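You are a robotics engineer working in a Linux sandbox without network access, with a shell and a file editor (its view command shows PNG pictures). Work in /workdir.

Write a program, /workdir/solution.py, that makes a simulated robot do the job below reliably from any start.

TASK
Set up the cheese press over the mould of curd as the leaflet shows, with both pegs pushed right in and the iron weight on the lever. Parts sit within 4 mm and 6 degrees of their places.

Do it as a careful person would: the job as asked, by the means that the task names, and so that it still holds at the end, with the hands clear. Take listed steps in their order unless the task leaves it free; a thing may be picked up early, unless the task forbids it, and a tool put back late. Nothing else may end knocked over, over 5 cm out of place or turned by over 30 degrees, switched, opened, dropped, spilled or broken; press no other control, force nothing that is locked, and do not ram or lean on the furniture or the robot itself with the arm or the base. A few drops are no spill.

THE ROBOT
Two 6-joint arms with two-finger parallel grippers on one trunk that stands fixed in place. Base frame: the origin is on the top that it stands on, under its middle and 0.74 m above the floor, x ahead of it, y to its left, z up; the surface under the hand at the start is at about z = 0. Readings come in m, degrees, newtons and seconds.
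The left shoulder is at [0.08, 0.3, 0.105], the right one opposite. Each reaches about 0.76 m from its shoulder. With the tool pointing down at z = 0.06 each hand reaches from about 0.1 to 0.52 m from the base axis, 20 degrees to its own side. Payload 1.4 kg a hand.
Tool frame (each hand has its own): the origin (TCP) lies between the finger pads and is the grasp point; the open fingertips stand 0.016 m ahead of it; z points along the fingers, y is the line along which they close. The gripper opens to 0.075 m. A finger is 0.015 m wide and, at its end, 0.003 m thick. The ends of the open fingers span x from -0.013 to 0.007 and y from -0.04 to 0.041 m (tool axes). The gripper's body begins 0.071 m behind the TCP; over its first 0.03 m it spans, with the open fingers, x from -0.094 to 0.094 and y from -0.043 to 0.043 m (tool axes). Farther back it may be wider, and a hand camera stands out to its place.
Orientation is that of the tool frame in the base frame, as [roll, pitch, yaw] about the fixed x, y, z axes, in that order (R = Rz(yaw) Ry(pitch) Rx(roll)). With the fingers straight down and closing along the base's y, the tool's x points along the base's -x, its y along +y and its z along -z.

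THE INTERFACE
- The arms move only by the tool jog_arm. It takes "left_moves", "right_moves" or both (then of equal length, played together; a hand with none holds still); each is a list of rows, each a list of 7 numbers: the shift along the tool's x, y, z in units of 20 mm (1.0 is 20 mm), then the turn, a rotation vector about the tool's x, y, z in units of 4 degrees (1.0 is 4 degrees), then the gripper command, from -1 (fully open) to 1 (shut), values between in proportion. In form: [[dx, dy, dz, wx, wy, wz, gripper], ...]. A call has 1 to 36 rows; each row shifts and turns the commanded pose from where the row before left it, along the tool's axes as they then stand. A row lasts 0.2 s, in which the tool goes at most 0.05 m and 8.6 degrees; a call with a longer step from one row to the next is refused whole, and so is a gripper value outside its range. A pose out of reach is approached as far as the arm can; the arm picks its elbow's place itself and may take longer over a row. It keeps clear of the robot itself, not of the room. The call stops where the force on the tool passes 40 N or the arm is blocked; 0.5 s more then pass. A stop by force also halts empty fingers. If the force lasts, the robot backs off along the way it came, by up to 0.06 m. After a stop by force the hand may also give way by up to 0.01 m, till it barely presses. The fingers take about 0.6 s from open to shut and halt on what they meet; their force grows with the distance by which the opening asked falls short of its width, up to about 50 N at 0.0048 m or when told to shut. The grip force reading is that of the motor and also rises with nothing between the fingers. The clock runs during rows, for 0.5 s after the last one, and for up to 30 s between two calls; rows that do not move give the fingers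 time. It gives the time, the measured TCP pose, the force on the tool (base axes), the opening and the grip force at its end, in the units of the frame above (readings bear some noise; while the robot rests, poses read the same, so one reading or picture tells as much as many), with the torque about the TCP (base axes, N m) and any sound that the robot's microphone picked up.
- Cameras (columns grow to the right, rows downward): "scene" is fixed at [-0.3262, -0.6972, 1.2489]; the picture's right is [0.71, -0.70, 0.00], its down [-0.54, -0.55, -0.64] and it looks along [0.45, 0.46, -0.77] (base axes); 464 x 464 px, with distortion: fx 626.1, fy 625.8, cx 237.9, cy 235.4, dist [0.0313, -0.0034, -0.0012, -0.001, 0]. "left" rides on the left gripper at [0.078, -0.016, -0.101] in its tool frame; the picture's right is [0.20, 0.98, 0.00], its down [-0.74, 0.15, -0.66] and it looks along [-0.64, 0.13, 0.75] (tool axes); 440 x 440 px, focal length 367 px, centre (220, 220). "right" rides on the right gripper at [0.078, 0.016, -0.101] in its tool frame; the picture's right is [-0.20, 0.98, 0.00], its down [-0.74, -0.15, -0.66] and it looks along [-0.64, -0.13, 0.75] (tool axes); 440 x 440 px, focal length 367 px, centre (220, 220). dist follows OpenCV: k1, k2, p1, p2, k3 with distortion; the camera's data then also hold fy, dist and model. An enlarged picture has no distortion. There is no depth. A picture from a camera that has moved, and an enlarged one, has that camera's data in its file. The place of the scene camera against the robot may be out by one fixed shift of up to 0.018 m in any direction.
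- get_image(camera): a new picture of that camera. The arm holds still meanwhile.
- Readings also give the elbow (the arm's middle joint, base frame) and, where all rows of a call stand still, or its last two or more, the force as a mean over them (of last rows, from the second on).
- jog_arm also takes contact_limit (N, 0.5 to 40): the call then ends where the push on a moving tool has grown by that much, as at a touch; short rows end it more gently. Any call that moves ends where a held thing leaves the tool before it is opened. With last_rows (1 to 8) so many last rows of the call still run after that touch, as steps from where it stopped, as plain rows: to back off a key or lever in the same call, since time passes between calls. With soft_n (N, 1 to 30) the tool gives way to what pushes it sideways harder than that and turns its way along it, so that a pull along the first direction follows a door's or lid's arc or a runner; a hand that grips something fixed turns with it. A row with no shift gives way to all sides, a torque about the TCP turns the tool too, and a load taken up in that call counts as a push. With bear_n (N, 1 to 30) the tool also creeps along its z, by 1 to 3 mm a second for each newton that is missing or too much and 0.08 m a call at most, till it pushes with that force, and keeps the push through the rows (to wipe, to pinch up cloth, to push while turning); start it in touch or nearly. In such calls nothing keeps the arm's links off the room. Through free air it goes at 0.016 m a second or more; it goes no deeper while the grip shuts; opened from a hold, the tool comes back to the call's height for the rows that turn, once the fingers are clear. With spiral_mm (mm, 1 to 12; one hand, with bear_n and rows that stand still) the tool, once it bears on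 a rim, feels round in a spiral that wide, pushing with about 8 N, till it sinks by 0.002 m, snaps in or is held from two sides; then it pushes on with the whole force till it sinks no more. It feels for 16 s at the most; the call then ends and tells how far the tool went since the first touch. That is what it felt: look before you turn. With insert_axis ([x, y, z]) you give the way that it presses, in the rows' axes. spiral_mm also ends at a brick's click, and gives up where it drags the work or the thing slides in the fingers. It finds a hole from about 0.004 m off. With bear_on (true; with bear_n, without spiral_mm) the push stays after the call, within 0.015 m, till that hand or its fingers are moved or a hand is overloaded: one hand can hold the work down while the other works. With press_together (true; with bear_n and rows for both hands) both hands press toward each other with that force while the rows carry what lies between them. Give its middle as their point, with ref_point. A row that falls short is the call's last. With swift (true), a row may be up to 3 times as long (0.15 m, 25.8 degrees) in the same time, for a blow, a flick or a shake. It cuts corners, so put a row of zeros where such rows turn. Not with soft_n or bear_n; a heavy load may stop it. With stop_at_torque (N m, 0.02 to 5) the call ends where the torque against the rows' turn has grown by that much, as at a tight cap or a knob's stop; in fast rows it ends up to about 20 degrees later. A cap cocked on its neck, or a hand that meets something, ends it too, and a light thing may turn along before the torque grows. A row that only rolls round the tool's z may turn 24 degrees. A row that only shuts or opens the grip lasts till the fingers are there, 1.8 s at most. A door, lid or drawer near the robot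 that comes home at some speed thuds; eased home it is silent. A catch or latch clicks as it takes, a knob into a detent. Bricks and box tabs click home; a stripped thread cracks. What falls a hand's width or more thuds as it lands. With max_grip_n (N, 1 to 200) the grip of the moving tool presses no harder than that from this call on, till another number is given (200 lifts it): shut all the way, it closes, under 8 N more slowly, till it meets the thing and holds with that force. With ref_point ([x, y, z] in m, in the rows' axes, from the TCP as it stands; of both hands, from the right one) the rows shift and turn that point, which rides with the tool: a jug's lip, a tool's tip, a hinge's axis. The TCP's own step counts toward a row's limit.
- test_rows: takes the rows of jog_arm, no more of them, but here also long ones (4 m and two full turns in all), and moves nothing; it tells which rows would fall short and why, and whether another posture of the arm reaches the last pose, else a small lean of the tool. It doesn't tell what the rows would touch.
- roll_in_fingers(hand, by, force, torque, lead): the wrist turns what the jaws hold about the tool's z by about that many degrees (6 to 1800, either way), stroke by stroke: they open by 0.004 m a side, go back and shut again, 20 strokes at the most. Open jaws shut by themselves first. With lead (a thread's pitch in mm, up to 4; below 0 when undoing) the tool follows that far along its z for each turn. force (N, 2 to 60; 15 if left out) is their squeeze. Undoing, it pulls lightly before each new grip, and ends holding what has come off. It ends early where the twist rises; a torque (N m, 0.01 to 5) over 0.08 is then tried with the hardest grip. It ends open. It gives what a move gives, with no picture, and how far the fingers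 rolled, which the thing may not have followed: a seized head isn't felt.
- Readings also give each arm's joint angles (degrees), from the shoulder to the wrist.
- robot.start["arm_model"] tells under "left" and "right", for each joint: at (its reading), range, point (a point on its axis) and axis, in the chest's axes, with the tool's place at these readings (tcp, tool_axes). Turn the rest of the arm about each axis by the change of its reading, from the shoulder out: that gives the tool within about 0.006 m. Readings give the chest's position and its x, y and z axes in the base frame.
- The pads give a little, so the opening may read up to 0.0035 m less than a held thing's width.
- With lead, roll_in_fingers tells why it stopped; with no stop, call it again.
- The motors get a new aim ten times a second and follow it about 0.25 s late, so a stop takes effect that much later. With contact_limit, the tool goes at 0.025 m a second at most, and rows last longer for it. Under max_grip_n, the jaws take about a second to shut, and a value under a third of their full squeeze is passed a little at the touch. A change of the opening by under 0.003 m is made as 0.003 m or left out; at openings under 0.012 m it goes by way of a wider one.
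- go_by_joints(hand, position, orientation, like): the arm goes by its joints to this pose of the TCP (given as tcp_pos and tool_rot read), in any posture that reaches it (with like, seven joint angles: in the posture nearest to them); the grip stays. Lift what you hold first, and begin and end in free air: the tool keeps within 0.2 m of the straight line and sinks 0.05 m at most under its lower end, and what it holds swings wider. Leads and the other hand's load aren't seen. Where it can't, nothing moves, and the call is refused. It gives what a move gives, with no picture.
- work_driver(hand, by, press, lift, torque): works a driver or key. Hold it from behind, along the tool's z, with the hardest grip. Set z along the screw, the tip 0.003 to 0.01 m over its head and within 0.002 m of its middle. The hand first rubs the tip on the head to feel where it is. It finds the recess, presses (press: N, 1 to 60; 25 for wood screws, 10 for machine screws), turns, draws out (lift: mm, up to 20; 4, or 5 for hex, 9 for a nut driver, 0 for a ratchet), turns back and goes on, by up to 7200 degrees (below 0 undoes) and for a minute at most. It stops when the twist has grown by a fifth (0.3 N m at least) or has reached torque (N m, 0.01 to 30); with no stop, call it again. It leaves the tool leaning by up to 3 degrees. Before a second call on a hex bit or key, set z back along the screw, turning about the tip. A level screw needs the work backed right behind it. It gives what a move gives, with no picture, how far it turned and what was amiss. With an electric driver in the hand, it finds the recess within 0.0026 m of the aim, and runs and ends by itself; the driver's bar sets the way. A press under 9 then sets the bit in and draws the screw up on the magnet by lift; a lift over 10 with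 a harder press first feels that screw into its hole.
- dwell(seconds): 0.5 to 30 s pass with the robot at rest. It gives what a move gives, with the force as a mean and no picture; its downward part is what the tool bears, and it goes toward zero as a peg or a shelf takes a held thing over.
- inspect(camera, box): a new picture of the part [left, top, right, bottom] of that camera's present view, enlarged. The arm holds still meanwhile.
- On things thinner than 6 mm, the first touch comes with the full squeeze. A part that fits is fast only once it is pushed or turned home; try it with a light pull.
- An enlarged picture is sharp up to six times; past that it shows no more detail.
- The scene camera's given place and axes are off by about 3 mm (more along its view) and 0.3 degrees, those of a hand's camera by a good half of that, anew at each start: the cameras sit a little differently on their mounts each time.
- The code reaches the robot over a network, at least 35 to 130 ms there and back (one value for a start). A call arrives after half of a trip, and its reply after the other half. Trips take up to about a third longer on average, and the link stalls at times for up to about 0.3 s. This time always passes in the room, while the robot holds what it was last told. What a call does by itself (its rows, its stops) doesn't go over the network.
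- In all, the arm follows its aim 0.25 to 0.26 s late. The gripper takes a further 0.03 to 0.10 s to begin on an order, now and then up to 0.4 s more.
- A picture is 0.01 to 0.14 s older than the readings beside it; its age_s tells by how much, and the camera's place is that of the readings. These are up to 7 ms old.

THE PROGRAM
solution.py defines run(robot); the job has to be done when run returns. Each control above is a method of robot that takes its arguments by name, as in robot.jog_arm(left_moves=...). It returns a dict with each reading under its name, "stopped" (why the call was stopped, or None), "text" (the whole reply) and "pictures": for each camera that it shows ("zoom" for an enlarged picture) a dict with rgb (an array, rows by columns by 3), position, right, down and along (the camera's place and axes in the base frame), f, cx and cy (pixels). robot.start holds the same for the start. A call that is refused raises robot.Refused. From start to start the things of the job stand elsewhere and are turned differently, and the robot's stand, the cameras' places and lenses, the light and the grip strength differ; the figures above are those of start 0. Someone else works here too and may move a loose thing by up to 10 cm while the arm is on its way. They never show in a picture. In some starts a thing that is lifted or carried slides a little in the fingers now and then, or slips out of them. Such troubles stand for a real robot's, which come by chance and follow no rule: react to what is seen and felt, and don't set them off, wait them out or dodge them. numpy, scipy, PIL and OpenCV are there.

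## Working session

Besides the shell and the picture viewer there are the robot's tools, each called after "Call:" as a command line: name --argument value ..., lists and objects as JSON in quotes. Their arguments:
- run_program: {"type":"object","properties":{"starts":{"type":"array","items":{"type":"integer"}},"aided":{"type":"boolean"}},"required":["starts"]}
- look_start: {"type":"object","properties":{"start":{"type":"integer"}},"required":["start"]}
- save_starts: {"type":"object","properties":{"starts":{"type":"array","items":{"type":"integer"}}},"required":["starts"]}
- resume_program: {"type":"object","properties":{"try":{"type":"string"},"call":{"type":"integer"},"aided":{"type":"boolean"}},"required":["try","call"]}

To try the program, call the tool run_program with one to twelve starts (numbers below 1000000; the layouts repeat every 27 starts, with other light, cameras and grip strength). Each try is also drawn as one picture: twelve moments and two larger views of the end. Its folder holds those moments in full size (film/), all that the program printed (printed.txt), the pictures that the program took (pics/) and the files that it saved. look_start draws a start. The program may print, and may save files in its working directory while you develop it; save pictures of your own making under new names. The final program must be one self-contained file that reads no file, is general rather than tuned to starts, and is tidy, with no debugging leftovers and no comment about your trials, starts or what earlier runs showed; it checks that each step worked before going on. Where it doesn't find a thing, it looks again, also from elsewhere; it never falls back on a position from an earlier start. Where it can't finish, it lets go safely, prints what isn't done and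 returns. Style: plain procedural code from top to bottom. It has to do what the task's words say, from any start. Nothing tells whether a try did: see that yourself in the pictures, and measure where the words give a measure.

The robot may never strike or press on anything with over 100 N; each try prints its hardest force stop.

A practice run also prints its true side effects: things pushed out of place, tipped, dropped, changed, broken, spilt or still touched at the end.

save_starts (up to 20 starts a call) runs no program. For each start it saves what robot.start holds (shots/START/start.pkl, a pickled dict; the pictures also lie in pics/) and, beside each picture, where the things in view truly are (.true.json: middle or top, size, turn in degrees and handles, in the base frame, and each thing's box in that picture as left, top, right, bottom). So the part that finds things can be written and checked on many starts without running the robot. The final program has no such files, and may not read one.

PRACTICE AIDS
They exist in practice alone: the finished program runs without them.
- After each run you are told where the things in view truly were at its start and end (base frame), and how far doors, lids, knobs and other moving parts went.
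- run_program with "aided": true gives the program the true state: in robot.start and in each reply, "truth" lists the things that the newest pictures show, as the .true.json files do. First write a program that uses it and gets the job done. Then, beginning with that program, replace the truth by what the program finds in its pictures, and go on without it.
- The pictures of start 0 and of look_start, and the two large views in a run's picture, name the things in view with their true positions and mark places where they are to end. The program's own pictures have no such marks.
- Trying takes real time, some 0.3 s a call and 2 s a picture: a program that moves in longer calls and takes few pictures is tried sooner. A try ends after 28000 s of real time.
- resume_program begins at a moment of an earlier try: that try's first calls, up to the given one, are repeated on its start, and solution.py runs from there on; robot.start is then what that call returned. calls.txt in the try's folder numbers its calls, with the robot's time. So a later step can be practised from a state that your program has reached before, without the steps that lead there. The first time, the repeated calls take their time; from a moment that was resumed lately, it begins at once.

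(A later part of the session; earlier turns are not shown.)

```bash
cd /workdir && cat src/p3_paths.py src/p6_motion.py
```

```text
# ---------------------------------------------------------------- keeping clear

def row_of_balls(a, b, count):
    return np.linspace(a, b, count) * MM


FINGER_BALLS = np.array([(0, 1.5, 12, 4), (2, 3, 2, 5), (-9, 3, 1, 5), (1, 4, -10, 6),
                         (-12, 4, -11, 7), (-23, 4, -13, 6), (-1, 6, -24, 8), (-18, 6, -25, 9),
                         (-36, 6, -27, 8), (-4, 10, -42, 12), (-28, 10, -42, 12),
                         (-52, 10, -44, 12), (-4, 11, -60, 13), (-30, 11, -60, 13),
                         (-58, 11, -58, 13), (-82, 11, -58, 14)]) * MM
LINK_BALLS = {1: row_of_balls((0, 0, 40, 45), (0, 0, 264, 50), 6),
              2: row_of_balls((-55, 0, 10, 45), (-60, 0, 245, 42), 7),
              3: np.array([(-40, 0, 35, 42), (-62, 0, 74, 40), (0, 0, 45, 38)]) * MM}
TRUNK_BALLS = np.vstack([row_of_balls((0, 0, 30, 60), (-150, 0, 520, 40), 9),
                         row_of_balls((-150, 0, 580, 40), (-100, 0, 800, 80), 4)])
WALL, TALLEST, BORDER = 0.73, 0.25, 0.22
LEVERS = np.array([0.5, 0.5, 0.4, 0.3, 0.25, 0.15])


def hand_balls(hand, opening):
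    """Balls (x, y, z, radius) that fill the gripper, in the tool's frame; fingers first."""
    finger = FINGER_BALLS + [0, opening / 2, 0, 0]
    body = [(x, y, -70, 15) for x in (-80, -56, -32, -8) for y in (-30, 0, 30)]
    camera = [(85, -17 * SIDE[hand], -109, 20), (-84, 0, -92, 16)]
    return np.vstack([np.stack([finger, finger * [1, -1, 1, 1]], 1).reshape(-1, 4),
                      np.array(body + camera) * MM,
                      row_of_balls((-44, 0, -95, 32), (-44, 0, -170, 34), 4),
                      row_of_balls((0, -6 * SIDE[hand], -112, 10),
                                   (60, -14 * SIDE[hand], -112, 10), 4)])


def closing_balls(hand, opening, width):
    """The open gripper, and the ends of its fingers when they have closed."""
    return np.vstack([hand_balls(hand, opening), hand_balls(hand, width)[:18]])


# The nearer to the fingertips, the less room a ball of the hand needs at a grasp.
NIMBLE = np.repeat([4.0, 2.0, 1.0, 4.0, 2.0], [6, 12, 36, 6, 12])


def part_balls(name):
    balls = []
    for solid in SHAPES[name]:
        half = solid["half"]
        radius = np.clip(half.min(), 0.004, 0.018 if solid["round"] else 0.012)
        grid = np.array(list(itertools.product(*[
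            np.linspace(-h, h, int(np.ceil(h / radius / 0.9)) + 1)
            for h in np.maximum(half - radius, 0)])))
        if solid["round"] and half[0] > radius:
            reach = np.maximum(np.hypot(grid[:, 0], grid[:, 1]), half[0] - radius)
            grid[:, :2] *= ((half[0] - radius) / reach)[:, None]
        balls.append(np.c_[grid + solid["middle"], np.full(len(grid), radius)])
    return np.vstack(balls)


def placed(frames, balls):
    centres = balls[..., :3] @ np.swapaxes(frames[..., :3, :3], -1, -2) + frames[..., None, :3, 3]
    return np.concatenate([centres, np.broadcast_to(balls[..., 3:], centres[..., :1].shape)], -1)


def arm_balls(frames):
    return np.concatenate([placed(frames[k], LINK_BALLS[k]) for k in LINK_BALLS], -2)


def stand_balls(hand):
    y = 300 * SIDE[hand]
    return np.vstack([row_of_balls((60, y - 66, 15, 58), (60, y + 66, 15, 58), 5),
                      row_of_balls((64, y, 60, 55), (69, y, 105, 60), 2)])


def obstacles(things):
    """Boxes and upright cylinders round the solids of the (name, pose) pairs."""
    solids = [(solid, T) for name, T in things for solid in OUTLINES[name]]
    frames = [inverse(T @ solid["frame"])[:3] for solid, T in solids]
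    return frames, [solid["half"] for solid, _ in solids], [solid["round"] for solid, _ in solids]


def room_to_things(balls, boxes, nimble=1.0):
    """The least distance from each set of balls to the obstacles, up to 0.1 m."""
    least = np.full(len(balls), 0.1)
    low = (balls[..., :3] - balls[..., 3:]).min(1)
    high = (balls[..., :3] + balls[..., 3:]).max(1)
    for frame, half, is_round in zip(*boxes):
        middle, extent = -frame[:, :3].T @ frame[:, 3], abs(frame[:, :3].T) @ half
        apart = np.maximum(low - middle - extent, middle - extent - high).max(1)
        near = apart < np.minimum(least, 0.06)
        if near.any():
            p = abs(balls[near, :, :3] @ frame[:, :3].T + frame[:, 3])
            if is_round:
                p[..., 0], p[..., 1] = np.hypot(p[..., 0], p[..., 1]), 0
            p = np.maximum(p - half, 0)
            distance = np.sqrt(np.einsum("ijk,ijk->ij", p, p)) - balls[near, :, 3]
            least[near] = np.minimum(least[near], (distance * nimble).min(1))
    return least


def room_between(a, b):
    """The least distance between two sets of balls."""
    square = ((a[..., :3] ** 2).sum(-1)[..., None] + (b[..., :3] ** 2).sum(-1)[..., None, :]
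              - 2 * a[..., :3] @ np.swapaxes(b[..., :3], -1, -2))
    return (np.sqrt(abs(square)) - a[..., 3:] - b[..., None, :, 3]).min((-1, -2))


def body_balls(w, hand, q):
    """The balls of an arm, its hand and what it holds."""
    T, frames = arm_pose(w, hand, q)
    return np.concatenate([arm_balls(frames), placed(T, laden_balls(w, hand))], -2)


def laden_balls(w, hand):
    balls, name = hand_balls(hand, w["opening"][hand]), w["held"][hand]
    if name and w["frames"][name][0] == hand:
        return np.vstack([balls, placed(w["frames"][name][1], part_balls(name))])
    return balls


def space_for(w, hand, *but, alone=False):
    """What a hand has to keep clear of; alone leaves out the other arm."""
    other = OTHER[hand]
    robot = [TRUNK_BALLS, stand_balls(other)]
    if not alone:
        robot.append(body_balls(w, other, w["q"][other]))
    return {"w": w, "hand": hand, "balls": laden_balls(w, hand), "robot": np.vstack(robot),
            "boxes": obstacles(things(w, w["held"][hand], *but)), "nimble": 1.0}


def room(space, q):
    """The free distance round the arm, its hand and its load, for many postures."""
    w, hand = space["w"], space["hand"]
    T, frames = arm_pose(w, hand, np.nan_to_num(q))
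    arm, tool = arm_balls(frames), placed(T @ w["frames"][hand][1], space["balls"])
    robot = np.minimum.reduce([room_between(tool, space["robot"]) - 0.005,
                               room_between(arm[:, 2:], space["robot"]) - 0.005,
                               room_between(tool, stand_balls(hand)),
                               room_between(tool, arm[:, :9])])
    floor = ((tool[..., 2] - tool[..., 3]) * space["nimble"]).min(1)
    wall = WALL - (tool[..., 0] + tool[..., 3]).max(1)
    inside = np.minimum(tool[..., 1] - w["span"][0], w["span"][1] - tool[..., 1]) + BORDER
    wall = np.minimum(wall, (np.maximum(inside, tool[..., 2] - TALLEST) - tool[..., 3]).min(1))
    floor = np.minimum(floor, (arm[:, 6:, 2] - arm[:, 6:, 3]).min(1)) - w["floor"]
    return np.minimum.reduce([room_to_things(tool, space["boxes"], space["nimble"]), robot, floor,
                              wall, room_to_things(arm, space["boxes"]) - 0.005])


def fine_steps(a, b, step):
    count = int(np.linalg.norm((b - a) * LEVERS) / step) + 2
    return np.linspace(a, b, count)


def find_path(space, start, goal, wanted, upright=None):
    """A list of postures from start to goal that keeps clear, or None."""
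    hand, rng = space["hand"], space["w"]["rng"]
    ends = np.array([start, goal])
    at_ends = room(space, ends)

    def passable(a, b):
        q = fine_steps(a, b, 0.018)
        away = np.linalg.norm((q[:, None] - ends) * LEVERS, axis=2)
        need = np.minimum(wanted, (at_ends - 0.002 + 0.2 * away).min(1))
        T = tool_pose(hand, q)
        good = abs(np.nan_to_num(joints_for(hand, T), nan=9) - q).max(1) < 0.01
        if upright is not None:
            good &= (T[:, :3, :3] @ upright)[:, 2] > np.cos(20 * DEG)
        return good.all() and (room(space, q) >= need).all()

    def sample(attempt):
        if attempt % 4 == 3 and upright is None:
            return rng.uniform(LOW, HIGH) * [0.7, 0.8, 1, 1, 1, 1]
        tree = trees[rng.integers(2)]
        q = tree[rng.integers(len(tree))][0]
        toward = ends[rng.integers(2)] - q
        q = q + rng.uniform() ** 2 * toward + rng.normal(0, 0.25 * rng.uniform(), 6)
        T = moved(tool_pose(hand, q), rng.uniform(0, 0.15) * UP)
        if upright is not None:
            T[:3, :3] = Rotation.from_rotvec(np.cross(T[:3, :3] @ upright, UP)).as_matrix() @ T[:3, :3]
        higher = joints_for(hand, T)
        return q if np.isnan(higher).any() else higher

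    path = [start, goal] if passable(start, goal) else None
    trees = [[(start, None)], [(goal, None)]]
    for attempt in range(0 if path else 400):
        q = np.clip(sample(attempt), LOW + 0.06, HIGH - 0.06)
        if room(space, q[None])[0] < wanted / 2:
            continue
        joined = []
        for tree in trees:
            nodes = np.array([node for node, _ in tree])
            for k in np.argsort(np.linalg.norm((nodes - q) * LEVERS, axis=1))[:2]:
                if passable(nodes[k], q):
                    tree.append((q, tree[k]))
                    joined.append(tree[-1])
                    break
        if len(joined) == 2:
            halves = [[], []]
            for half, node in zip(halves, joined):
                while node:
                    half.append(node[0])
                    node = node[1]
            path = halves[0][::-1] + halves[1][1:]
            break
    for _ in range(12 if path and len(path) > 2 else 0):
        i, j = sorted(rng.choice(len(path), 2, replace=False))
        if j > i + 1 and passable(path[i], path[j]):
            path = path[:i + 1] + path[j:]
    return path
# ---------------------------------------------------------------- moving
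#
# The joints are springs with friction: the aim sent to them differs from the posture
# wanted by the sag under the load and by the friction's band.

def aim_for(w, hand, q):
    return q - load_torques(w, hand, links(hand, q)) / STIFFNESS + w["bias"][hand]


def rows_for(w, hand, aims, split=True):
    """The rows of jog_arm that lead through these aims."""
    grip = 1.0 if w["held"][hand] else float(1 - 2 * w["opening"][hand] / OPEN)
    rows, last = [], w["aim"][hand]
    for aim in np.clip(aims, LOW - DEG, HIGH + DEG):
        far, turn = gap(tool_pose(hand, last), tool_pose(hand, aim))
        count = int(max(far / 0.042, turn / (7.5 * DEG)) * split) + 1
        T = tool_pose(hand, np.linspace(last, aim, count + 1))
        for step in inverse(T[:-1]) @ T[1:]:
            rows.append((to_twist(step) / np.repeat([0.02, 4 * DEG], 3)).tolist() + [grip])
        last = aim
    return rows, last


def send(w, hand, aims):
    """Plays the aims, one a row; False if the robot stopped on the way."""
    rows, last = rows_for(w, hand, aims)
    for k in range(0, len(rows), 36):
        reply = take_in(w, w["robot"].jog_arm(**{hand + "_moves": rows[k:k + 36]}))
        if reply["stopped"]:
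            note(w, "STOPPED", reply["stopped"])  # DEV
            lose_aim(w, hand)
            return False
    w["aim"][hand] = last
    return True


def lose_aim(w, hand):
    """After a stop the robot aims at where it is."""
    w["bias"][hand] = np.zeros(6)
    w["aim"][hand] = aim_for(w, hand, w["q"][hand])


def eased(length, speed):
    t = np.linspace(0, 1, int(length / speed / 0.2) + 3)[1:]
    return t * t * (3 - 2 * t)


def travel(w, hand, goal):
    """Takes the arm through free air to a posture; False if there is no way."""
    name = w["held"][hand]
    upright = w["frames"][name][1][:3, 2] if name in UPRIGHT else None
    if name and not holds(w, hand):
        return False
    if np.isnan(goal).any() or room(space_for(w, hand), goal[None])[0] < 0:
        note(w, "GOAL not free", hand, goal / DEG)  # DEV
        return False
    for wanted in (0.035, 0.022, 0.022, 0.012):
        path = find_path(space_for(w, hand), w["q"][hand], goal, wanted, upright)
        note(w, "path", hand, wanted, path and len(path))  # DEV
        if path is None:
            continue
        speed = (0.14 if w["held"][hand] else 0.22) * (1 if wanted > 0.03 else 0.6)
        q = np.vstack([a + eased(np.linalg.norm((b - a) * LEVERS), speed)[:, None] * (b - a)
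                       for a, b in zip(path, path[1:])])
        aims = aim_for(w, hand, q)
        trial = rows_for(w, hand, aims[::-(len(aims) // 36 + 1)][::-1], split=False)[0]
        if would_fall_short(w, hand, trial):
            continue
        if not send(w, hand, aims + FRICTION * np.tanh((goal - path[-2]) / DEG)):
            return False
        miss = goal - w["q"][hand]
        note(w, "arrived", hand, miss / DEG)  # DEV
        if np.linalg.norm(miss * LEVERS) < 0.03:
            w["bias"][hand] = w["bias"][hand] + 0.5 * miss
            return True
        lose_aim(w, hand)
    return False


def would_fall_short(w, hand, rows):
    try:
        reply = w["robot"].test_rows(**{hand + "_moves": rows})
    except w["robot"].Refused:
        return False
    if hand + " hand would fall short" in reply:  # DEV
        note(w, "SHORT", reply["text"])  # DEV
    return hand + " hand would fall short" in reply


def glide(w, hand, T, speed=0.04):
    """Moves the tool straight to T; the friction is met as each joint sets off."""
    start = where(w, hand)
    far, turn = gap(start, T)
    shares = eased(max(far, 0.2 * turn), speed)
    q = reading_for(w, hand, np.array([between(start, T, s) for s in shares]))
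    if np.isnan(q).any() or abs(np.diff(q, axis=0, prepend=w["q"][hand][None])).max() > 0.3:
        note(w, "GLIDE out of reach")  # DEV
        return False
    lag = w["aim"][hand] - aim_for(w, hand, w["q"][hand])
    low, high = np.minimum(lag, -FRICTION), np.maximum(lag, FRICTION)
    aims = []
    for posture, step in zip(q, np.diff(q, axis=0, prepend=w["q"][hand][None])):
        lag = np.clip(lag + 3 * step, low, high)
        aims.append(aim_for(w, hand, posture) + lag)
    return send(w, hand, aims)


def push_on(w, hand):
    """The force that the arm's springs put on the tool, beyond what it carries."""
    q = w["q"][hand]
    arms = np.array([torques(hand, links(hand, q), (0, 0, 0), way) for way in np.eye(3)]).T
    band = FRICTION * STIFFNESS
    return np.linalg.lstsq(arms / band[:, None], (w["aim"][hand] - aim_for(w, hand, q)) / FRICTION, rcond=None)[0]


def nudge(w, hand, T, enough=0.0008, tries=3):
    """Adds what is missing to the aim till the tool is at T, or is held back."""
    for _ in range(tries):
        far, turn = gap(where(w, hand), T)
        miss = reading_for(w, hand, T) - w["q"][hand]
        if max(far, 0.12 * turn) < enough or not abs(miss).max() < 0.2:
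            break
        if np.linalg.norm(push_on(w, hand)) > 8 + 0.5 * w["load"][hand][0]:
            break
        send(w, hand, [w["aim"][hand] + miss])


def relax(w, hand):
    """Takes all push off the arm where it stands."""
    send(w, hand, np.linspace(w["aim"][hand], aim_for(w, hand, w["q"][hand]), 4)[1:])


def work_fingers(w, hand, rows=4):
    return send(w, hand, [w["aim"][hand]] * rows)


def park(w, hand):
    return abs(w["q"][hand] - PARK).max() < 0.05 or travel(w, hand, PARK)


def rise(w, hand):
    """Lifts a hand straight up from among the things, tilting it no more than its wrist needs."""
    start = tool_pose(hand, w["q"][hand])
    axis = unit(np.cross(start[:3, 3] - shoulder(hand), UP))
    T = np.tile(start, (70, 1, 1))
    T[:, :3, :3] = Rotation.from_rotvec(np.outer(np.arange(len(T)) * DEG, axis)).as_matrix() @ start[:3, :3]
    way = []
    for height in eased(0.25, 0.07) * max(TALLEST + 0.08 - start[2, 3], 0):
        q = joints_for(hand, moved(T, height * UP))
        way += list(q[joint_room(q) > DEG][:1])
    free = room(space_for(w, hand), np.array([w["q"][hand]] + way))
    way = way[:np.argmax(np.r_[free[1:] < min(free[0] - 0.002, 0.01), True])]
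    return bool(way) and send(w, hand, way)


def around(point, reach):
    return point + reach * np.vstack([np.eye(3), -np.eye(3)])


def doubt_after(w, hand, q, names, points, spread):
    """How unsure the offset between the named things would be after a look from this posture."""
    w = dict(w, q={**w["q"], hand: q})
    square, T = window(w, hand, names[-1], points), where(w, CAMERAS[hand])
    if square is None:
        return spread
    noise = np.zeros((3, 3))
    for name in names:
        marks = marks_due(w, hand, square, name)
        across = marks["normal"] @ T[:3, :2].T * (np.sqrt(marks["length"]) / marks["X"][:, 2])[:, None]
        noise += np.linalg.inv(across.T @ across * 2000 + np.eye(3) * 1e4) + np.eye(3) * 0.0002 ** 2
    return spread - spread @ np.linalg.solve(spread + noise, spread)


def go_to_any(w, hand, postures):
    return any(travel(w, hand, reading_for(w, hand, tool_pose(hand, q))) for q in postures[:3])


def facing(w, space, point, distances, height):
    """Free postures in which a hand's camera has a point well in view, from above some height."""
    rng, hand = w["rng"], space["hand"]
    ahead = distances[:, None] * rng.normal((0, -0.2, 1), (0.13, 0.07, 0), (len(distances), 3))
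    T = tool_pose(hand, rng.uniform(LOW, HIGH, (len(ahead), 6)))
    T[:, :3, 3] = point - np.einsum("nij,nj->ni", T[:, :3, :3], apply(w["frames"][CAMERAS[hand]][1], ahead))
    q = joints_for(hand, T)
    q = q[(joint_room(q) > 8 * DEG) & (T[:, 2, 3] > height)][:700]
    return q[room(space, q) > 0.036][:40] if len(q) else q


def overlook(w, spot, points, weights):
    """Takes the camera of an empty hand high over a spot, to where it sees most of the points."""
    choices = []
    for hand in (hand for hand in HANDS if not w["held"][hand]):
        w["opening"][hand] = OPEN
        parked = dict(w, q={other: w["q"][other] if w["held"][other] else PARK for other in HANDS})
        q = facing(w, space_for(parked, hand), spot, w["rng"].uniform(0.4, 0.65, 60000), TALLEST + 0.04)
        gains = np.array([in_sight(dict(w, q={**parked["q"], hand: reading_for(w, hand, T)}), hand, points) @ weights
                          * (T[2, 3] / np.linalg.norm(T[:3, 3] - spot)) ** 0.5 for T in tool_pose(hand, q)])
        choices.append((gains.max(initial=0) * w["rng"].uniform(0.8, 1), hand, q[np.argsort(-gains)]))
    _, hand, postures = max(choices)
    note(w, "overlook", spot / MM, [(round(g, 1), len(q)) for g, _, q in choices], weights.sum())  # DEV
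    if not w["held"][OTHER[hand]]:
        park(w, OTHER[hand])
    go_to_any(w, hand, postures)
    return hand


def watch(w, hand, names, points, spread, keep_off=np.zeros((0, 4))):
    """Takes an empty hand's camera to where it best tells these points of the last named thing."""
    space = space_for(w, hand)
    space["robot"] = np.vstack([space["robot"], keep_off])
    q = facing(w, space, apply(where(w, names[-1]), points.mean(0)), 0.18 + w["rng"].exponential(0.08, 12000), 0.05)
    costs = [np.sqrt(np.trace(doubt_after(w, hand, posture, names, points, spread)))
             * (1 + 0.2 * np.linalg.norm((posture - w["q"][hand]) * LEVERS)) for posture in q]
    note(w, "watch", hand, names, len(q), np.sqrt(np.trace(spread)) / MM, np.sort(costs)[:3] / MM)  # DEV
    return go_to_any(w, hand, q[np.argsort(costs)])
```

```bash
cd /workdir && awk '$1>1440' runs/023_start33/log.txt | cut -c1-200 | grep -v "weigh\|TRUTH" | head -90; ls runs/023_start33
```

```text
1440.1   491 lift [ 1.5  0.4 -1.1 -0.4 -0.4 -0.1] [-1.1  0.6 -1.2] 16.5
1444.0   491 lift [ 1.7  0.7  0.  -0.1 -0.   0.1] [-2.  -1.2  3.8] 16.5
1444.0   491    fit 1001 right short peg q0.63 s0.7 n1026 
1444.0   491    fit 1002 scene short peg q0.72 s0.8 n162 
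1444.0   491    fit 1003 scene base q0.72 s0.3 n387 
1444.0   491    fit 1003 scene lever q0.63 s0.6 n339 
1444.0   491    fit 1003 scene drilled post q0.67 s0.2 n184 
1444.0   491    fit 1003 scene plain post q0.61 s0.5 n165 
1444.0   491    fit 1003 scene cradle q0.68 s0.5 n187 
1444.0   491    fit 1003 scene rack q0.76 s0.2 n246 
1444.0   491    fit 1003 scene rail q0.57 s0.2 n207 
1444.0   491    fit 1003 scene mould q0.55 s1.1 n100 
1444.0   492    fit 1003 scene peg block q0.78 s0.3 n141 
1444.0   492    fit 1003 scene dish q0.66 s2.8 n84 
1444.0   502 ROUTE short peg 1.45 0 0
1444.0   502 PUT IN short peg right [ 0.7  0.2 -0.7] [ 54.    1.2  90.3  47.9 120.   69. ]
1444.0   502 path right 0.04 5
1477.4   502 arrived right [ 0.1  0.5  0.7 -0.2  0.2  0.2]
1477.4   502    fit 1008 scene base q0.68 s0.4 n267 
1477.4   502    fit 1008 scene lever q0.71 s0.4 n73 
1477.4   502    fit 1008 scene drilled post q0.63 s0.2 n181 
1477.4   503    fit 1008 scene cradle q0.73 s0.8 n106 
1477.4   503    fit 1008 scene rack q0.82 s0.2 n118 
1477.4   503    fit 1008 scene rail q0.66 s0.3 n84 
1477.4   503    fit 1008 scene dish q0.78 s2.7 n63 
1477.4   503    fit 1009 right drilled post q0.79 s1.8 n274 
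1477.4   503    fit 1009 right short peg q0.70 s0.5 n666 
1477.4   503    fit 1010 scene drilled post q0.71 s1.0 n1050 
1477.4   503    fit 1010 scene short peg q0.81 s1.1 n127 
1480.0   503 line up short peg [50.8  4.2] 1.02
1480.0   504 watch left ['drilled post', 'short peg'] 40 1.02 [0.7 0.7 0.8]
1480.0   504 path left 0.04 2
1486.1   505 arrived left [-0.2 -0.1  0.1 -0.1 -0.7 -0.2]
1486.1   505    fit 1014 left base q0.56 s1.3 n63 
1486.1   505    fit 1014 left lever q0.67 s1.5 n390 
1486.1   505    fit 1014 left drilled post q0.66 s1.0 n729 
1486.1   505    fit 1014 left cradle q0.62 s0.5 n129 
1486.1   505    fit 1014 left rail q0.59 s0.5 n432 
1486.1   505    fit 1014 left ram q0.71 s1.5 n229 
1486.1   505    fit 1014 left short peg q0.51 s0.8 n160 
1486.1   505    fit 1015 left drilled post q0.81 s0.4 n1026 
1486.1   505    fit 1015 left short peg q0.67 s1.3 n543 
1488.8   505    fit 1018 left drilled post q0.84 s0.3 n1068 
1488.8   505    fit 1018 left short peg q0.66 s1.0 n549 
1488.8   505 line up short peg [43.8  0.1] 0.49
1488.8   506 TAKE lever left [81.  -5.4 22.2] [ 0.9 -0.4 -0. ] 0
1488.8   511 path left 0.04 None
1488.8   516 path left 0.02 None
1488.8   522 path left 0.02 None
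1488.8   527 path left 0.01 None
1488.8   527 TAKE lever left [52.  -6.  22.2] [ 1.  -0.3 -0. ] 0
1488.8   533 path left 0.04 None
1488.8   538 path left 0.02 None
1488.8   543 path left 0.02 None
1488.8   548 path left 0.01 None
1488.8   548 TAKE lever left [51.  -5.4 22.2] [ 0.9 -0.4 -0. ] 0
1488.8   553 path left 0.04 None
1488.8   558 path left 0.02 None
1488.8   563 path left 0.02 None
1488.8   568 path left 0.01 None
1488.8   568    fit 1019 scene base q0.66 s0.3 n207 
1488.8   568    fit 1019 scene drilled post q0.65 s0.2 n163 
1488.8   568    fit 1019 scene cradle q0.72 s0.8 n106 
1488.8   568    fit 1019 scene rack q0.81 s0.2 n97 
1488.8   568    fit 1019 scene rail q0.67 s0.3 n73 
1488.8   595 ROUTE short peg 0.05 0 0
1488.8   595 PUT IN short peg right [ 0.8  0.3 -0.5] [ 51.8  -8.6 107.8  27.5 115.1  72.2]
1488.8   595 path left 0.04 2
1550.3   595 arrived left [ 0.1 -0.3  0.1  0.3  0.4  0.3]
1550.3   595 path right 0.04 3
1553.5   595 arrived right [-0.   0.3  0.3 -0.8  0.2 -0.1]
1553.5   595    fit 1024 scene base q0.68 s0.4 n234 
1553.5   595    fit 1024 scene lever q0.67 s0.4 n105 
1553.5   595    fit 1024 scene drilled post q0.64 s0.3 n184 
1553.5   595    fit 1024 scene cradle q0.70 s0.5 n172 
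1553.5   595    fit 1024 scene rack q0.81 s0.2 n145 
1553.5   595    fit 1024 scene rail q0.67 s0.2 n91 
1553.5   595    fit 1024 scene dish q0.79 s2.8 n69 
1553.5   595    fit 1025 right drilled post q0.85 s1.5 n240 
1553.5   595    fit 1025 right short peg q0.65 s0.3 n663 
1553.5   595    fit 1026 scene drilled post q0.69 s0.9 n1056 
1553.5   595    fit 1026 scene short peg q0.77 s0.7 n168 
1556.0   595 line up short peg [48.8  4.3] 1.0
1556.0   597 watch left ['drilled post', 'short peg'] 40 1.0 [0.7 0.7 0.7]
1556.0   597 path left 0.04 2
1562.2   597 arrived left [ 0.6 -0.2  0.5 -0.5  0.2  0.6]
1562.2   597    fit 1030 left base q0.52 s1.9 n216 
1562.2   597    fit 1030 left lever q0.67 s1.3 n208 
1562.2   597    fit 1030 left drilled post q0.67 s0.8 n810 
1562.2   597    fit 1030 left cradle q0.50 s0.7 n186 
calls.txt
film
film.png
fits
fits.pkl
log.txt
pics
printed.txt
solution.py
weighs.pkl
```

```bash
cd /workdir && cat src/pz_dev.py; cat src/p5_belief.py
```

```text
#DEV{
import sys, time, pickle, os
sys.path.insert(0, "/workdir/dev")
np.set_printoptions(precision=1, suppress=True, linewidth=170)


def note(w, *words):
    if "log" in w:
        print("%6.1f %5.0f" % (w.get("reply", {}).get("clock", 0), time.process_time()),
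              *[round(x, 2) if isinstance(x, float) else x for x in words], file=w["log"], flush=True)


def dev_reply(w, reply):
    if "log" in w:
        for t in reply.get("truth") or []:
            w["truth"][t["name"]] = t


def dev_fit(w, view, name, fit):
    if "log" not in w or fit is None:
        return
    bad = fit["worth"] < GOOD_FIT
    note(w, "   fit%s" % (" BAD" if bad else ""), w["calls"], view["camera"], name, "q%.2f s%.1f n%d" % (fit["quality"], fit["surprise"], fit["length"]), "slid %d" % fit["slid"] if fit["slid"] else "")
    pickle.dump({"call": w["calls"], "name": name, "camera": view["camera"], "f": view["f"], "centre": view["centre"], "pose": fit["pose"],
                 "quality": fit["quality"], "spread": relative(w, CAMERAS[view["camera"]], name)[2],
                 "w": {k: w[k] for k in ("frames", "q", "width", "errors", "load", "held")}}, w["fits"])
    w["fits"].flush()
    view.setdefault("raw", np.clip(view["rgb"], 0, 255).astype(np.uint8)[..., ::-1])
    img = view.setdefault("drawn", view["raw"].copy())
    uv = pixels(view, apply(fit["pose"] @ inverse(fit["about"]), fit["marks"]["X"]))
    for (u, v), m in zip(uv, fit["match"]):
        if 0 <= u < view["size"] - 1 and 0 <= v < view["size"] - 1:
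            img[int(round(v)), int(round(u))] = (0, 255, 0) if m > 0.4 else (255, 0, 255)
    os.makedirs("fits", exist_ok=True)
    cv2.imwrite("fits/%04d.png" % w["calls"], img)


def true_world(w):
    import truth
    P = truth.true_poses(list(w["truth"].values()), fixtures=False)
    return P


def dev_truth(w):
    if "cheese press base" not in w["truth"] or "base" not in w["frames"]:
        return
    P = true_world(w)
    B, b = inverse(P["base"]), inverse(where(w, "base"))
    note(w, "TRUTH base", P["base"][:3, 3] / MM, w["truth"]["cheese press base"]["yaw"], "believed", where(w, "base")[:3, 3] / MM)
    import truth
    for t in w["truth"].values():
        n = truth.NAMES.get(t["name"])
        if n in SEATS and n in w["frames"] and w["frames"][n][0] != "room":
            note(w, "TRUTH", n, apply(B, t["centre"]) / MM, t["yaw"], t["tilt"], t["foot_top_z"], "believed", apply(b @ where(w, n), MIDDLE[n]) / MM)


def dev_error(w, name):
    if not w.get("truth"):
        return ""
    P = dev_poses(w)
    A = where(w, name)
    out = []
    for other in (POSTS if name in POSTS else [name]):
        if other in P:
            S = spin(2, np.array([0, np.pi])) if name in ("peg block", "rack", "cradle") else np.eye(4)[None] if name == "leaflet" else symmetries(name)
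            S = spin(2, np.arange(36) * 10 * DEG) if name in POSTS and abs(A[2, 2]) < 0.5 else S
            out.append((np.linalg.norm(apply(A, MIDDLE[name]) - apply(P[other], MIDDLE[name])), min(gap(A @ s, P[other])[1] for s in S), other == name))
    if not out:
        return "?"
    far, turn, same = min(out)
    return "%s %.0fmm %.0fd%s" % ("ok" if far < 0.045 and turn < 15 * DEG else "WRONG", far / MM, turn / DEG, "" if same else " other")


def dev_weigh(w, view, name, fit, worth, support, tint, share):
    note(w, "   weigh", getattr(w["robot"], "w", {}).get("calls"), view["camera"], name, "%.2f = q%.2f e%.2f t%.2f n%d" % (worth, fit["quality"], support, tint, 100 * share), dev_error(w, name), "s%.1f" % fit["surprise"])


def dev_record(w, view, name):
    if "weighs" in w:
        T, _, spread = relative(w, CAMERAS[view["camera"]], name)
        small = {k: w[k] for k in ("frames", "q", "width", "errors", "load", "held", "block", "truth")}
        pickle.dump({"call": w["robot"].w["calls"], "name": name, "camera": view["camera"], "f": view["f"], "centre": view["centre"],
                     "table": (view["tones"] - view["tints"])[0, 0], "w": small, "spread": spread}, w["weighs"])
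        w["weighs"].flush()


class Counting:
    def __init__(self, w):
        self.w, self.robot = w, w["robot"]

    def __getattr__(self, key):
        if key not in ("start", "Refused", "w"):
            self.w["calls"] += 1
        return getattr(self.robot, key)


def dev_begin(w):
    import truth
    w["robot"], w["fits"] = Counting(w), open("fits.pkl", "wb")
    w["weighs"] = open("weighs.pkl", "wb")
    w["log"], w["truth"], w["calls"] = open("log.txt", "w"), {}, 0
    for t in w["robot"].start.get("truth") or []:
        w["truth"][t["name"]] = t


def dev_poses(w):
    import truth
    P = truth.true_poses(list(w["truth"].values()))
    if "peg block" in P:
        c = P["peg block"][:3, 3] - [-.111, .12, 0]
        P.setdefault("ram", shift(c[0], c[1], .004))
        P.setdefault("long peg", P["peg block"] @ shift(-.03, -.0448, .03) @ spin(0, -np.pi / 2))
        P.setdefault("short peg", P["peg block"] @ shift(.03, -.0448, .03) @ spin(0, -np.pi / 2))
    return P


def dev_place(w):
    P = dev_poses(w)
    for n, T in P.items():
        about = adjoint(pose(T[:3, :3].T))
        set_frame(w, n, "room", T, about @ doubt((3, 3, 0.7), (0.2, 0.2, 2)) @ about.T)


def dev_found(w):
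    for name in SEARCH_ORDER:
        note(w, "FOUND", name, "%.2f" % w["faith"].get(name, 0), dev_error(w, name) if name in w["frames"] else "MISSING")
    return os.path.exists("/workdir/dev/DETECT_ONLY")


def dev_end(w):
    snap(w, "scene")
    dev_truth(w)
#DEV}
# ---------------------------------------------------------------- what is known, and how well
#
# One Kalman filter holds the errors of both arms and the poses of the cameras and things.
# Each pose hangs on a parent: the room, an arm, a hand or another thing.

def doubt(shifts, turns):
    """The covariance of a pose from its spreads in mm and degrees."""
    return np.diag(np.r_[np.ones(3) * shifts * MM, np.ones(3) * turns * DEG] ** 2)


ARM_DOUBT = np.diag(np.r_[np.repeat([2.0, 0.5, 0.2], 6) ** 2 * DEG ** 2,
                          np.diag(doubt(4, 0.35)), np.diag(doubt(1.5, 0.1))])
PLAY = doubt(0.8, 0.15)
GOOD_FIT, BAD_FIT = 0.36, 0.22
PARK = np.array([-20, -35, 95, 45, 90, 0]) * DEG
CAMERAS = {"scene": "scene", "left": "left camera", "right": "right camera"}


def camera_pose(picture):
    turn = np.stack([picture[key] for key in ("right", "down", "along")], 1)
    return pose(Rotation.from_matrix(turn).as_matrix(), picture["position"])


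def read_pose(reply, hand):
    turn = Rotation.from_euler("xyz", reply[hand + "_tool_rot"], degrees=True)
    return pose(turn.as_matrix(), reply[hand + "_tcp_pos"])


def read_joints(reply, hand):
    rounded = np.delete(reply[hand + "_joint angles"], 2) * DEG
    exact = joints_for(hand, read_pose(reply, hand))
    return exact if abs(exact - rounded).max() < DEG else rounded


def new_world(robot):
    start = robot.start
    sizes = {hand + " arm": len(ARM_DOUBT) for hand in HANDS}
    sizes.update({name: 6 for name in (*HANDS, *CAMERAS.values(), *SHAPES)})
    ends = np.cumsum(list(sizes.values()))
    w = {"robot": robot, "rng": np.random.default_rng(0), "frames": {},
         "block": {name: slice(end - n, end) for (name, n), end in zip(sizes.items(), ends)},
         "cov": np.zeros((ends[-1], ends[-1])), "lens": start["pictures"], "done": [],
         "floor": 0.0, "span": (-1, 1), "astray": set(), "step": None, "tints": {}, "faith": {}, "lead": {}, "hints": []}
    for key, value in (("errors", np.zeros(len(ARM_DOUBT))), ("load", (0.0, np.zeros(3))),
                       ("held", None), ("grasp", None), ("shunned", ()), ("opening", OPEN), ("width", OPEN), ("bias", np.zeros(6))):
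        w[key] = dict.fromkeys(HANDS, value)
    w["q"] = {hand: read_joints(start, hand) for hand in HANDS}
    w["aim"] = dict(w["q"])
    set_frame(w, "scene", "room", camera_pose(start["pictures"]["scene"]), doubt(9, 0.3))
    for hand in HANDS:
        block = w["block"][hand + " arm"]
        w["cov"][block, block] = ARM_DOUBT
        set_frame(w, hand, hand + " arm", np.eye(4), PLAY)
        mount = inverse(read_pose(start, hand)) @ camera_pose(start["pictures"][hand])
        set_frame(w, CAMERAS[hand], hand, mount, doubt(1.6, 0.2))
    return w


def set_frame(w, name, parent, T, spread, slope=None):
    """Hangs a pose on a parent; slope tells how it depends on what was known before."""
    block, cov = w["block"][name], w["cov"]
    slope = np.zeros((6, len(cov))) if slope is None else slope
    cross = slope @ cov
    cross[:, block] = cross @ slope.T + spread
    cov[block], cov[:, block] = cross, cross.T
    w["frames"][name] = (parent, T)


def loosen(w, name, spread):
    block = w["block"][name]
    w["cov"][block, block] += spread


def load_torques(w, hand, frames):
    newtons, point = w["load"][hand]
    return torques(hand, frames, point, -newtons * UP)


def bending(w, hand, q):
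    """What the errors of the joints' readings grow with: nothing, the angle, the burden."""
    frames = links(hand, q)
    burden = torques(hand, frames, (-0.04, 0, -0.13), -12 * UP) + load_torques(w, hand, frames)
    return np.stack([np.ones_like(burden), q - PARK, burden], -2)


def arm_pose(w, hand, q):
    """Where the tool truly is when the joints read q, and the frames of the links."""
    errors, foot = w["errors"][hand], shift(*shoulder(hand))
    frames = links(hand, q + (bending(w, hand, q) * errors[:18].reshape(3, 6)).sum(-2))
    stand = foot @ from_twist(errors[18:24]) @ inverse(foot)
    return stand @ frames[-1] @ from_twist(errors[24:]), frames


def true_pose(w, hand, q):
    return arm_pose(w, hand, q)[0] @ w["frames"][hand][1]


def reading_for(w, hand, T, rounds=2):
    """What the joints have to read for the tool to be truly at T."""
    q = joints_for(hand, T)
    for _ in range(rounds):
        q = joints_for(hand, T @ inverse(true_pose(w, hand, q)) @ tool_pose(hand, q))
    return q


def locate(w, name):
    """A pose in the room, and how it changes with the filter's state."""
    if name in w["frames"]:
        parent, T = w["frames"][name]
        P, slope = locate(w, parent)
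        slope = adjoint(inverse(T)) @ slope
        slope[:, w["block"][name]] += np.eye(6)
        return P @ T, slope
    slope = np.zeros((6, len(w["cov"])))
    if name == "room":
        return np.eye(4), slope
    hand = name.split()[0]
    T, frames = arm_pose(w, hand, w["q"][hand])
    ways, pivots = joint_lines(hand, frames)
    joints = np.c_[np.cross(ways, T[:3, 3] - pivots) @ T[:3, :3], ways @ T[:3, :3]].T
    slope[:, w["block"][name]] = np.hstack(
        [joints * row for row in bending(w, hand, w["q"][hand])]
        + [adjoint(inverse(T) @ shift(*shoulder(hand))), np.eye(6)])
    return T, slope


def where(w, name):
    return locate(w, name)[0]


def relative(w, parent, name):
    """A pose in another's frame, its slope and its covariance."""
    (A, a), (B, b) = locate(w, parent), locate(w, name)
    T = inverse(A) @ B
    slope = b - adjoint(inverse(T)) @ a
    return T, slope, slope @ w["cov"] @ slope.T


def rehang(w, name, parent, spread, turned=np.eye(4)):
    """Gives a thing a new parent, and new axes if it is turned into itself."""
    T, slope, _ = relative(w, parent, name)
    set_frame(w, name, parent, T @ turned, spread, adjoint(inverse(turned)) @ slope)


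def correct(w, slope, values, noise):
    """Takes in a measurement."""
    cross = w["cov"] @ slope.T
    gain = np.linalg.solve(slope @ cross + noise, cross.T).T
    w["cov"] -= gain @ cross.T
    w["cov"] = (w["cov"] + w["cov"].T) / 2
    change = gain @ values
    for hand in HANDS:
        w["errors"][hand] = w["errors"][hand] + change[w["block"][hand + " arm"]]
    for name, (parent, T) in w["frames"].items():
        w["frames"][name] = (parent, T @ from_twist(change[w["block"][name]]))


def take_in(w, reply):
    """Notes the readings of a reply; an arm's play changes as it moves."""
    w["reply"] = reply
    dev_reply(w, reply)  # DEV
    for hand in HANDS:
        q = read_joints(reply, hand)
        keep = np.exp(-np.linalg.norm((q - w["q"][hand]) * LEVERS) / 0.08)
        parent, T = w["frames"][hand]
        slope = np.zeros((6, len(w["cov"])))
        slope[:, w["block"][hand]] = keep * np.eye(6)
        set_frame(w, hand, parent, from_twist(keep * to_twist(T)), (1 - keep ** 2) * PLAY, slope)
        w["q"][hand], w["width"][hand] = q, reply[hand + "_grip_width"]
    return reply


def things(w, *but):
    return [(name, where(w, name)) for name in SHAPES if name in w["frames"] and name not in but]


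# ---------------------------------------------------------------- looking

def scenery(w, viewer, *but):
    """All that can hide something from a camera, in the room's frame."""
    items = [("trunk", TRUNK, np.eye(4)), ("table", TABLE, np.eye(4))]
    for hand in HANDS:
        solids = HAND_SOLIDS + finger_solids(w["width"][hand])
        if hand != viewer:
            frames = arm_pose(w, hand, w["q"][hand])[1]
            items += [(hand, LINK_SOLIDS[k], frames[k]) for k in LINK_SOLIDS]
            solids = solids + STALK
        items.append((hand, solids, where(w, hand)))
    return items + [(name, SHAPES[name], T) for name, T in things(w, *but)]


def seen_from(T, items):
    return [(name, solids, inverse(T) @ at) for name, solids, at in items]


def lens_view(w, camera):
    lens = w["lens"][camera]
    return {"f": lens["f"], "centre": np.array([lens["cx"], lens["cy"]]), "size": len(lens["rgb"])}


def in_sight(w, camera, points):
    """Which points of the room a camera sees, or would if nothing stood right at them."""
    view, T = lens_view(w, camera), where(w, CAMERAS[camera])
    X = apply(inverse(T), points)
    seen = in_frame(view, pixels(view, X), 15) & (X[:, 2] > 0.1)
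    seen[seen] = cast(seen_from(T, scenery(w, camera)), X[seen] / X[seen, 2:])[0] > X[seen, 2] - 0.06
    return seen & (X[:, 2] < (2 if camera == "scene" else 0.8))


def window(w, camera, name, points):
    """The square of a camera's view that holds these points of a thing, or None."""
    view = lens_view(w, camera)
    size = view["size"]
    T, _, spread = relative(w, CAMERAS[camera], name)
    X = apply(T, points)
    X = X[X[:, 2] > 0.04]
    if not len(X):
        return None
    uv = pixels(view, X)
    motion = pixel_motion(view, T, X.mean(0, keepdims=True))[0]
    blur = np.sqrt(np.linalg.eigvalsh(motion.T @ spread @ motion)[-1])
    low, high = np.maximum(uv.min(0) - 3 * blur, 0), np.minimum(uv.max(0) + 3 * blur, size)
    if (high - low).min() < 6:
        return None
    side = int(np.clip(max(1.15 * (high - low).max(), 16 * blur), size / 6 + 1, size))
    left, top = np.clip((low + high - side) / 2, 0, size - side).astype(int).tolist()
    return [left, top, left + side, top + side]


def marks_due(w, camera, square, name):
    """The edges of a thing that a picture of this square would show."""
    view, T = lens_view(w, camera), where(w, CAMERAS[camera])
    zoom = view["size"] / (square[2] - square[0])
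    view.update(f=view["f"] * zoom, centre=(view["centre"] - square[:2]) * zoom)
    return edge_marks(view, name, inverse(T) @ where(w, name), seen_from(T, scenery(w, camera, name)), 40)


def snap(w, camera, square=None):
    size = len(w["lens"][camera]["rgb"])
    reply = w["robot"].inspect(camera=camera, box=square or [0, 0, size, size])
    dev_reply(w, reply)  # DEV
    return dict(make_view(reply["pictures"]["zoom"]), camera=camera)


def fit_in(w, view, name, extra):
    camera = CAMERAS[view["camera"]]
    T, _, spread = relative(w, camera, name)
    others = seen_from(where(w, camera), scenery(w, view["camera"], name))
    return fit_part(view, name, T, 1.5 * (spread + extra) + doubt(0.3, 0.1), others, w["rng"])


def believe(w, view, name, fit):
    """Takes in a fit, with room for the flaws of the shape and the lens."""
    T, slope, _ = relative(w, CAMERAS[view["camera"]], name)
    sight = fit["middle"] - inverse(T)[:3, 3]
    flaws = doubt(0.15, 0.06)
    flaws[:3, :3] += np.outer(sight, sight) * (0.002 ** 2 + (0.00015 / fit["extent"]) ** 2)
    about = adjoint(shift(*fit["middle"]))
    basis, rows = np.linalg.qr(np.c_[fit["rows"], fit["swell"]])
    rows, swell = rows[:, :6], rows[:, 6]
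    noise = np.eye(7) + np.outer(swell, swell) + rows @ about @ flaws @ about.T @ rows.T
    correct(w, rows @ slope, basis.T @ fit["values"], noise)


def wobble(w, name, size):
    """The spread of a thing that may have slid by about size mm, in the fingers or as it stands."""
    parent, T = w["frames"][name]
    if parent in HANDS:
        about, spread = adjoint(inverse(T)), doubt((1, 0.15, 1), (0.3, 1.2, 0.3))
    elif parent == "room" or name in UPRIGHT:
        about, spread = adjoint(pose(where(w, name)[:3, :3].T)), doubt((1, 1, 0.1), (0.05, 0.05, 0.5))
    elif "peg" in name:
        about, spread = np.eye(6), doubt((0.1, 0.1, 1), (0.2, 0.2, 0))
    else:
        about, spread = np.eye(6), doubt(0.7, 0.5)
    return size ** 2 * about @ spread @ about.T


def stand_at(w, name, T, size):
    """Notes that a thing stands at T, give or take size mm."""
    set_frame(w, name, "room", T, doubt(0.5, 0.15))
    loosen(w, name, wobble(w, name, size))


def measure(w, view, name, slides=()):
    """True if the picture shows the thing where it should be, or slid by one of the given
    distances; False if it is plainly not there; None if the picture can't tell."""
    best = None
    for size in (0, *slides):
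        extra = wobble(w, name, size)
        fit = fit_in(w, view, name, extra)
        if fit and fit["length"] > 60:
            worth = fit["quality"] - 0.1 * (size > 0) - 0.1 * max(fit["surprise"] - 3.5, 0)
            if best is None or worth > best["worth"]:
                best = dict(fit, worth=worth, extra=extra)
                best["slid"] = size  # DEV
        if best is None or best["worth"] > GOOD_FIT + 0.2:
            break
    dev_fit(w, view, name, best)  # DEV
    if best is None or best["worth"] < GOOD_FIT:
        return False if best and best["quality"] < BAD_FIT else None
    loosen(w, name, best["extra"])
    believe(w, view, name, best)
    return True


def look(w, camera, names, points=None, slides=(3,)):
    """Pictures the last named thing, or some points of it, and measures all that are named."""
    square = window(w, camera, names[-1], CORNERS[names[-1]] if points is None else points)
    if square is None or all(marks_due(w, camera, square, name)["length"].sum() < 80 for name in names):
        return None
    view = snap(w, camera, square)
    return [measure(w, view, name, slides) for name in names][-1]


def look_round(w, camera):
    """Measures all that a camera's whole view shows, the big things first; tells what is amiss."""
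    view = snap(w, camera)
    names = sorted((name for name, _ in things(w, "leaflet")), key=lambda name: -np.ptp(CORNERS[name], axis=0).sum())
    return [name for name in names if measure(w, view, name) is False]
```

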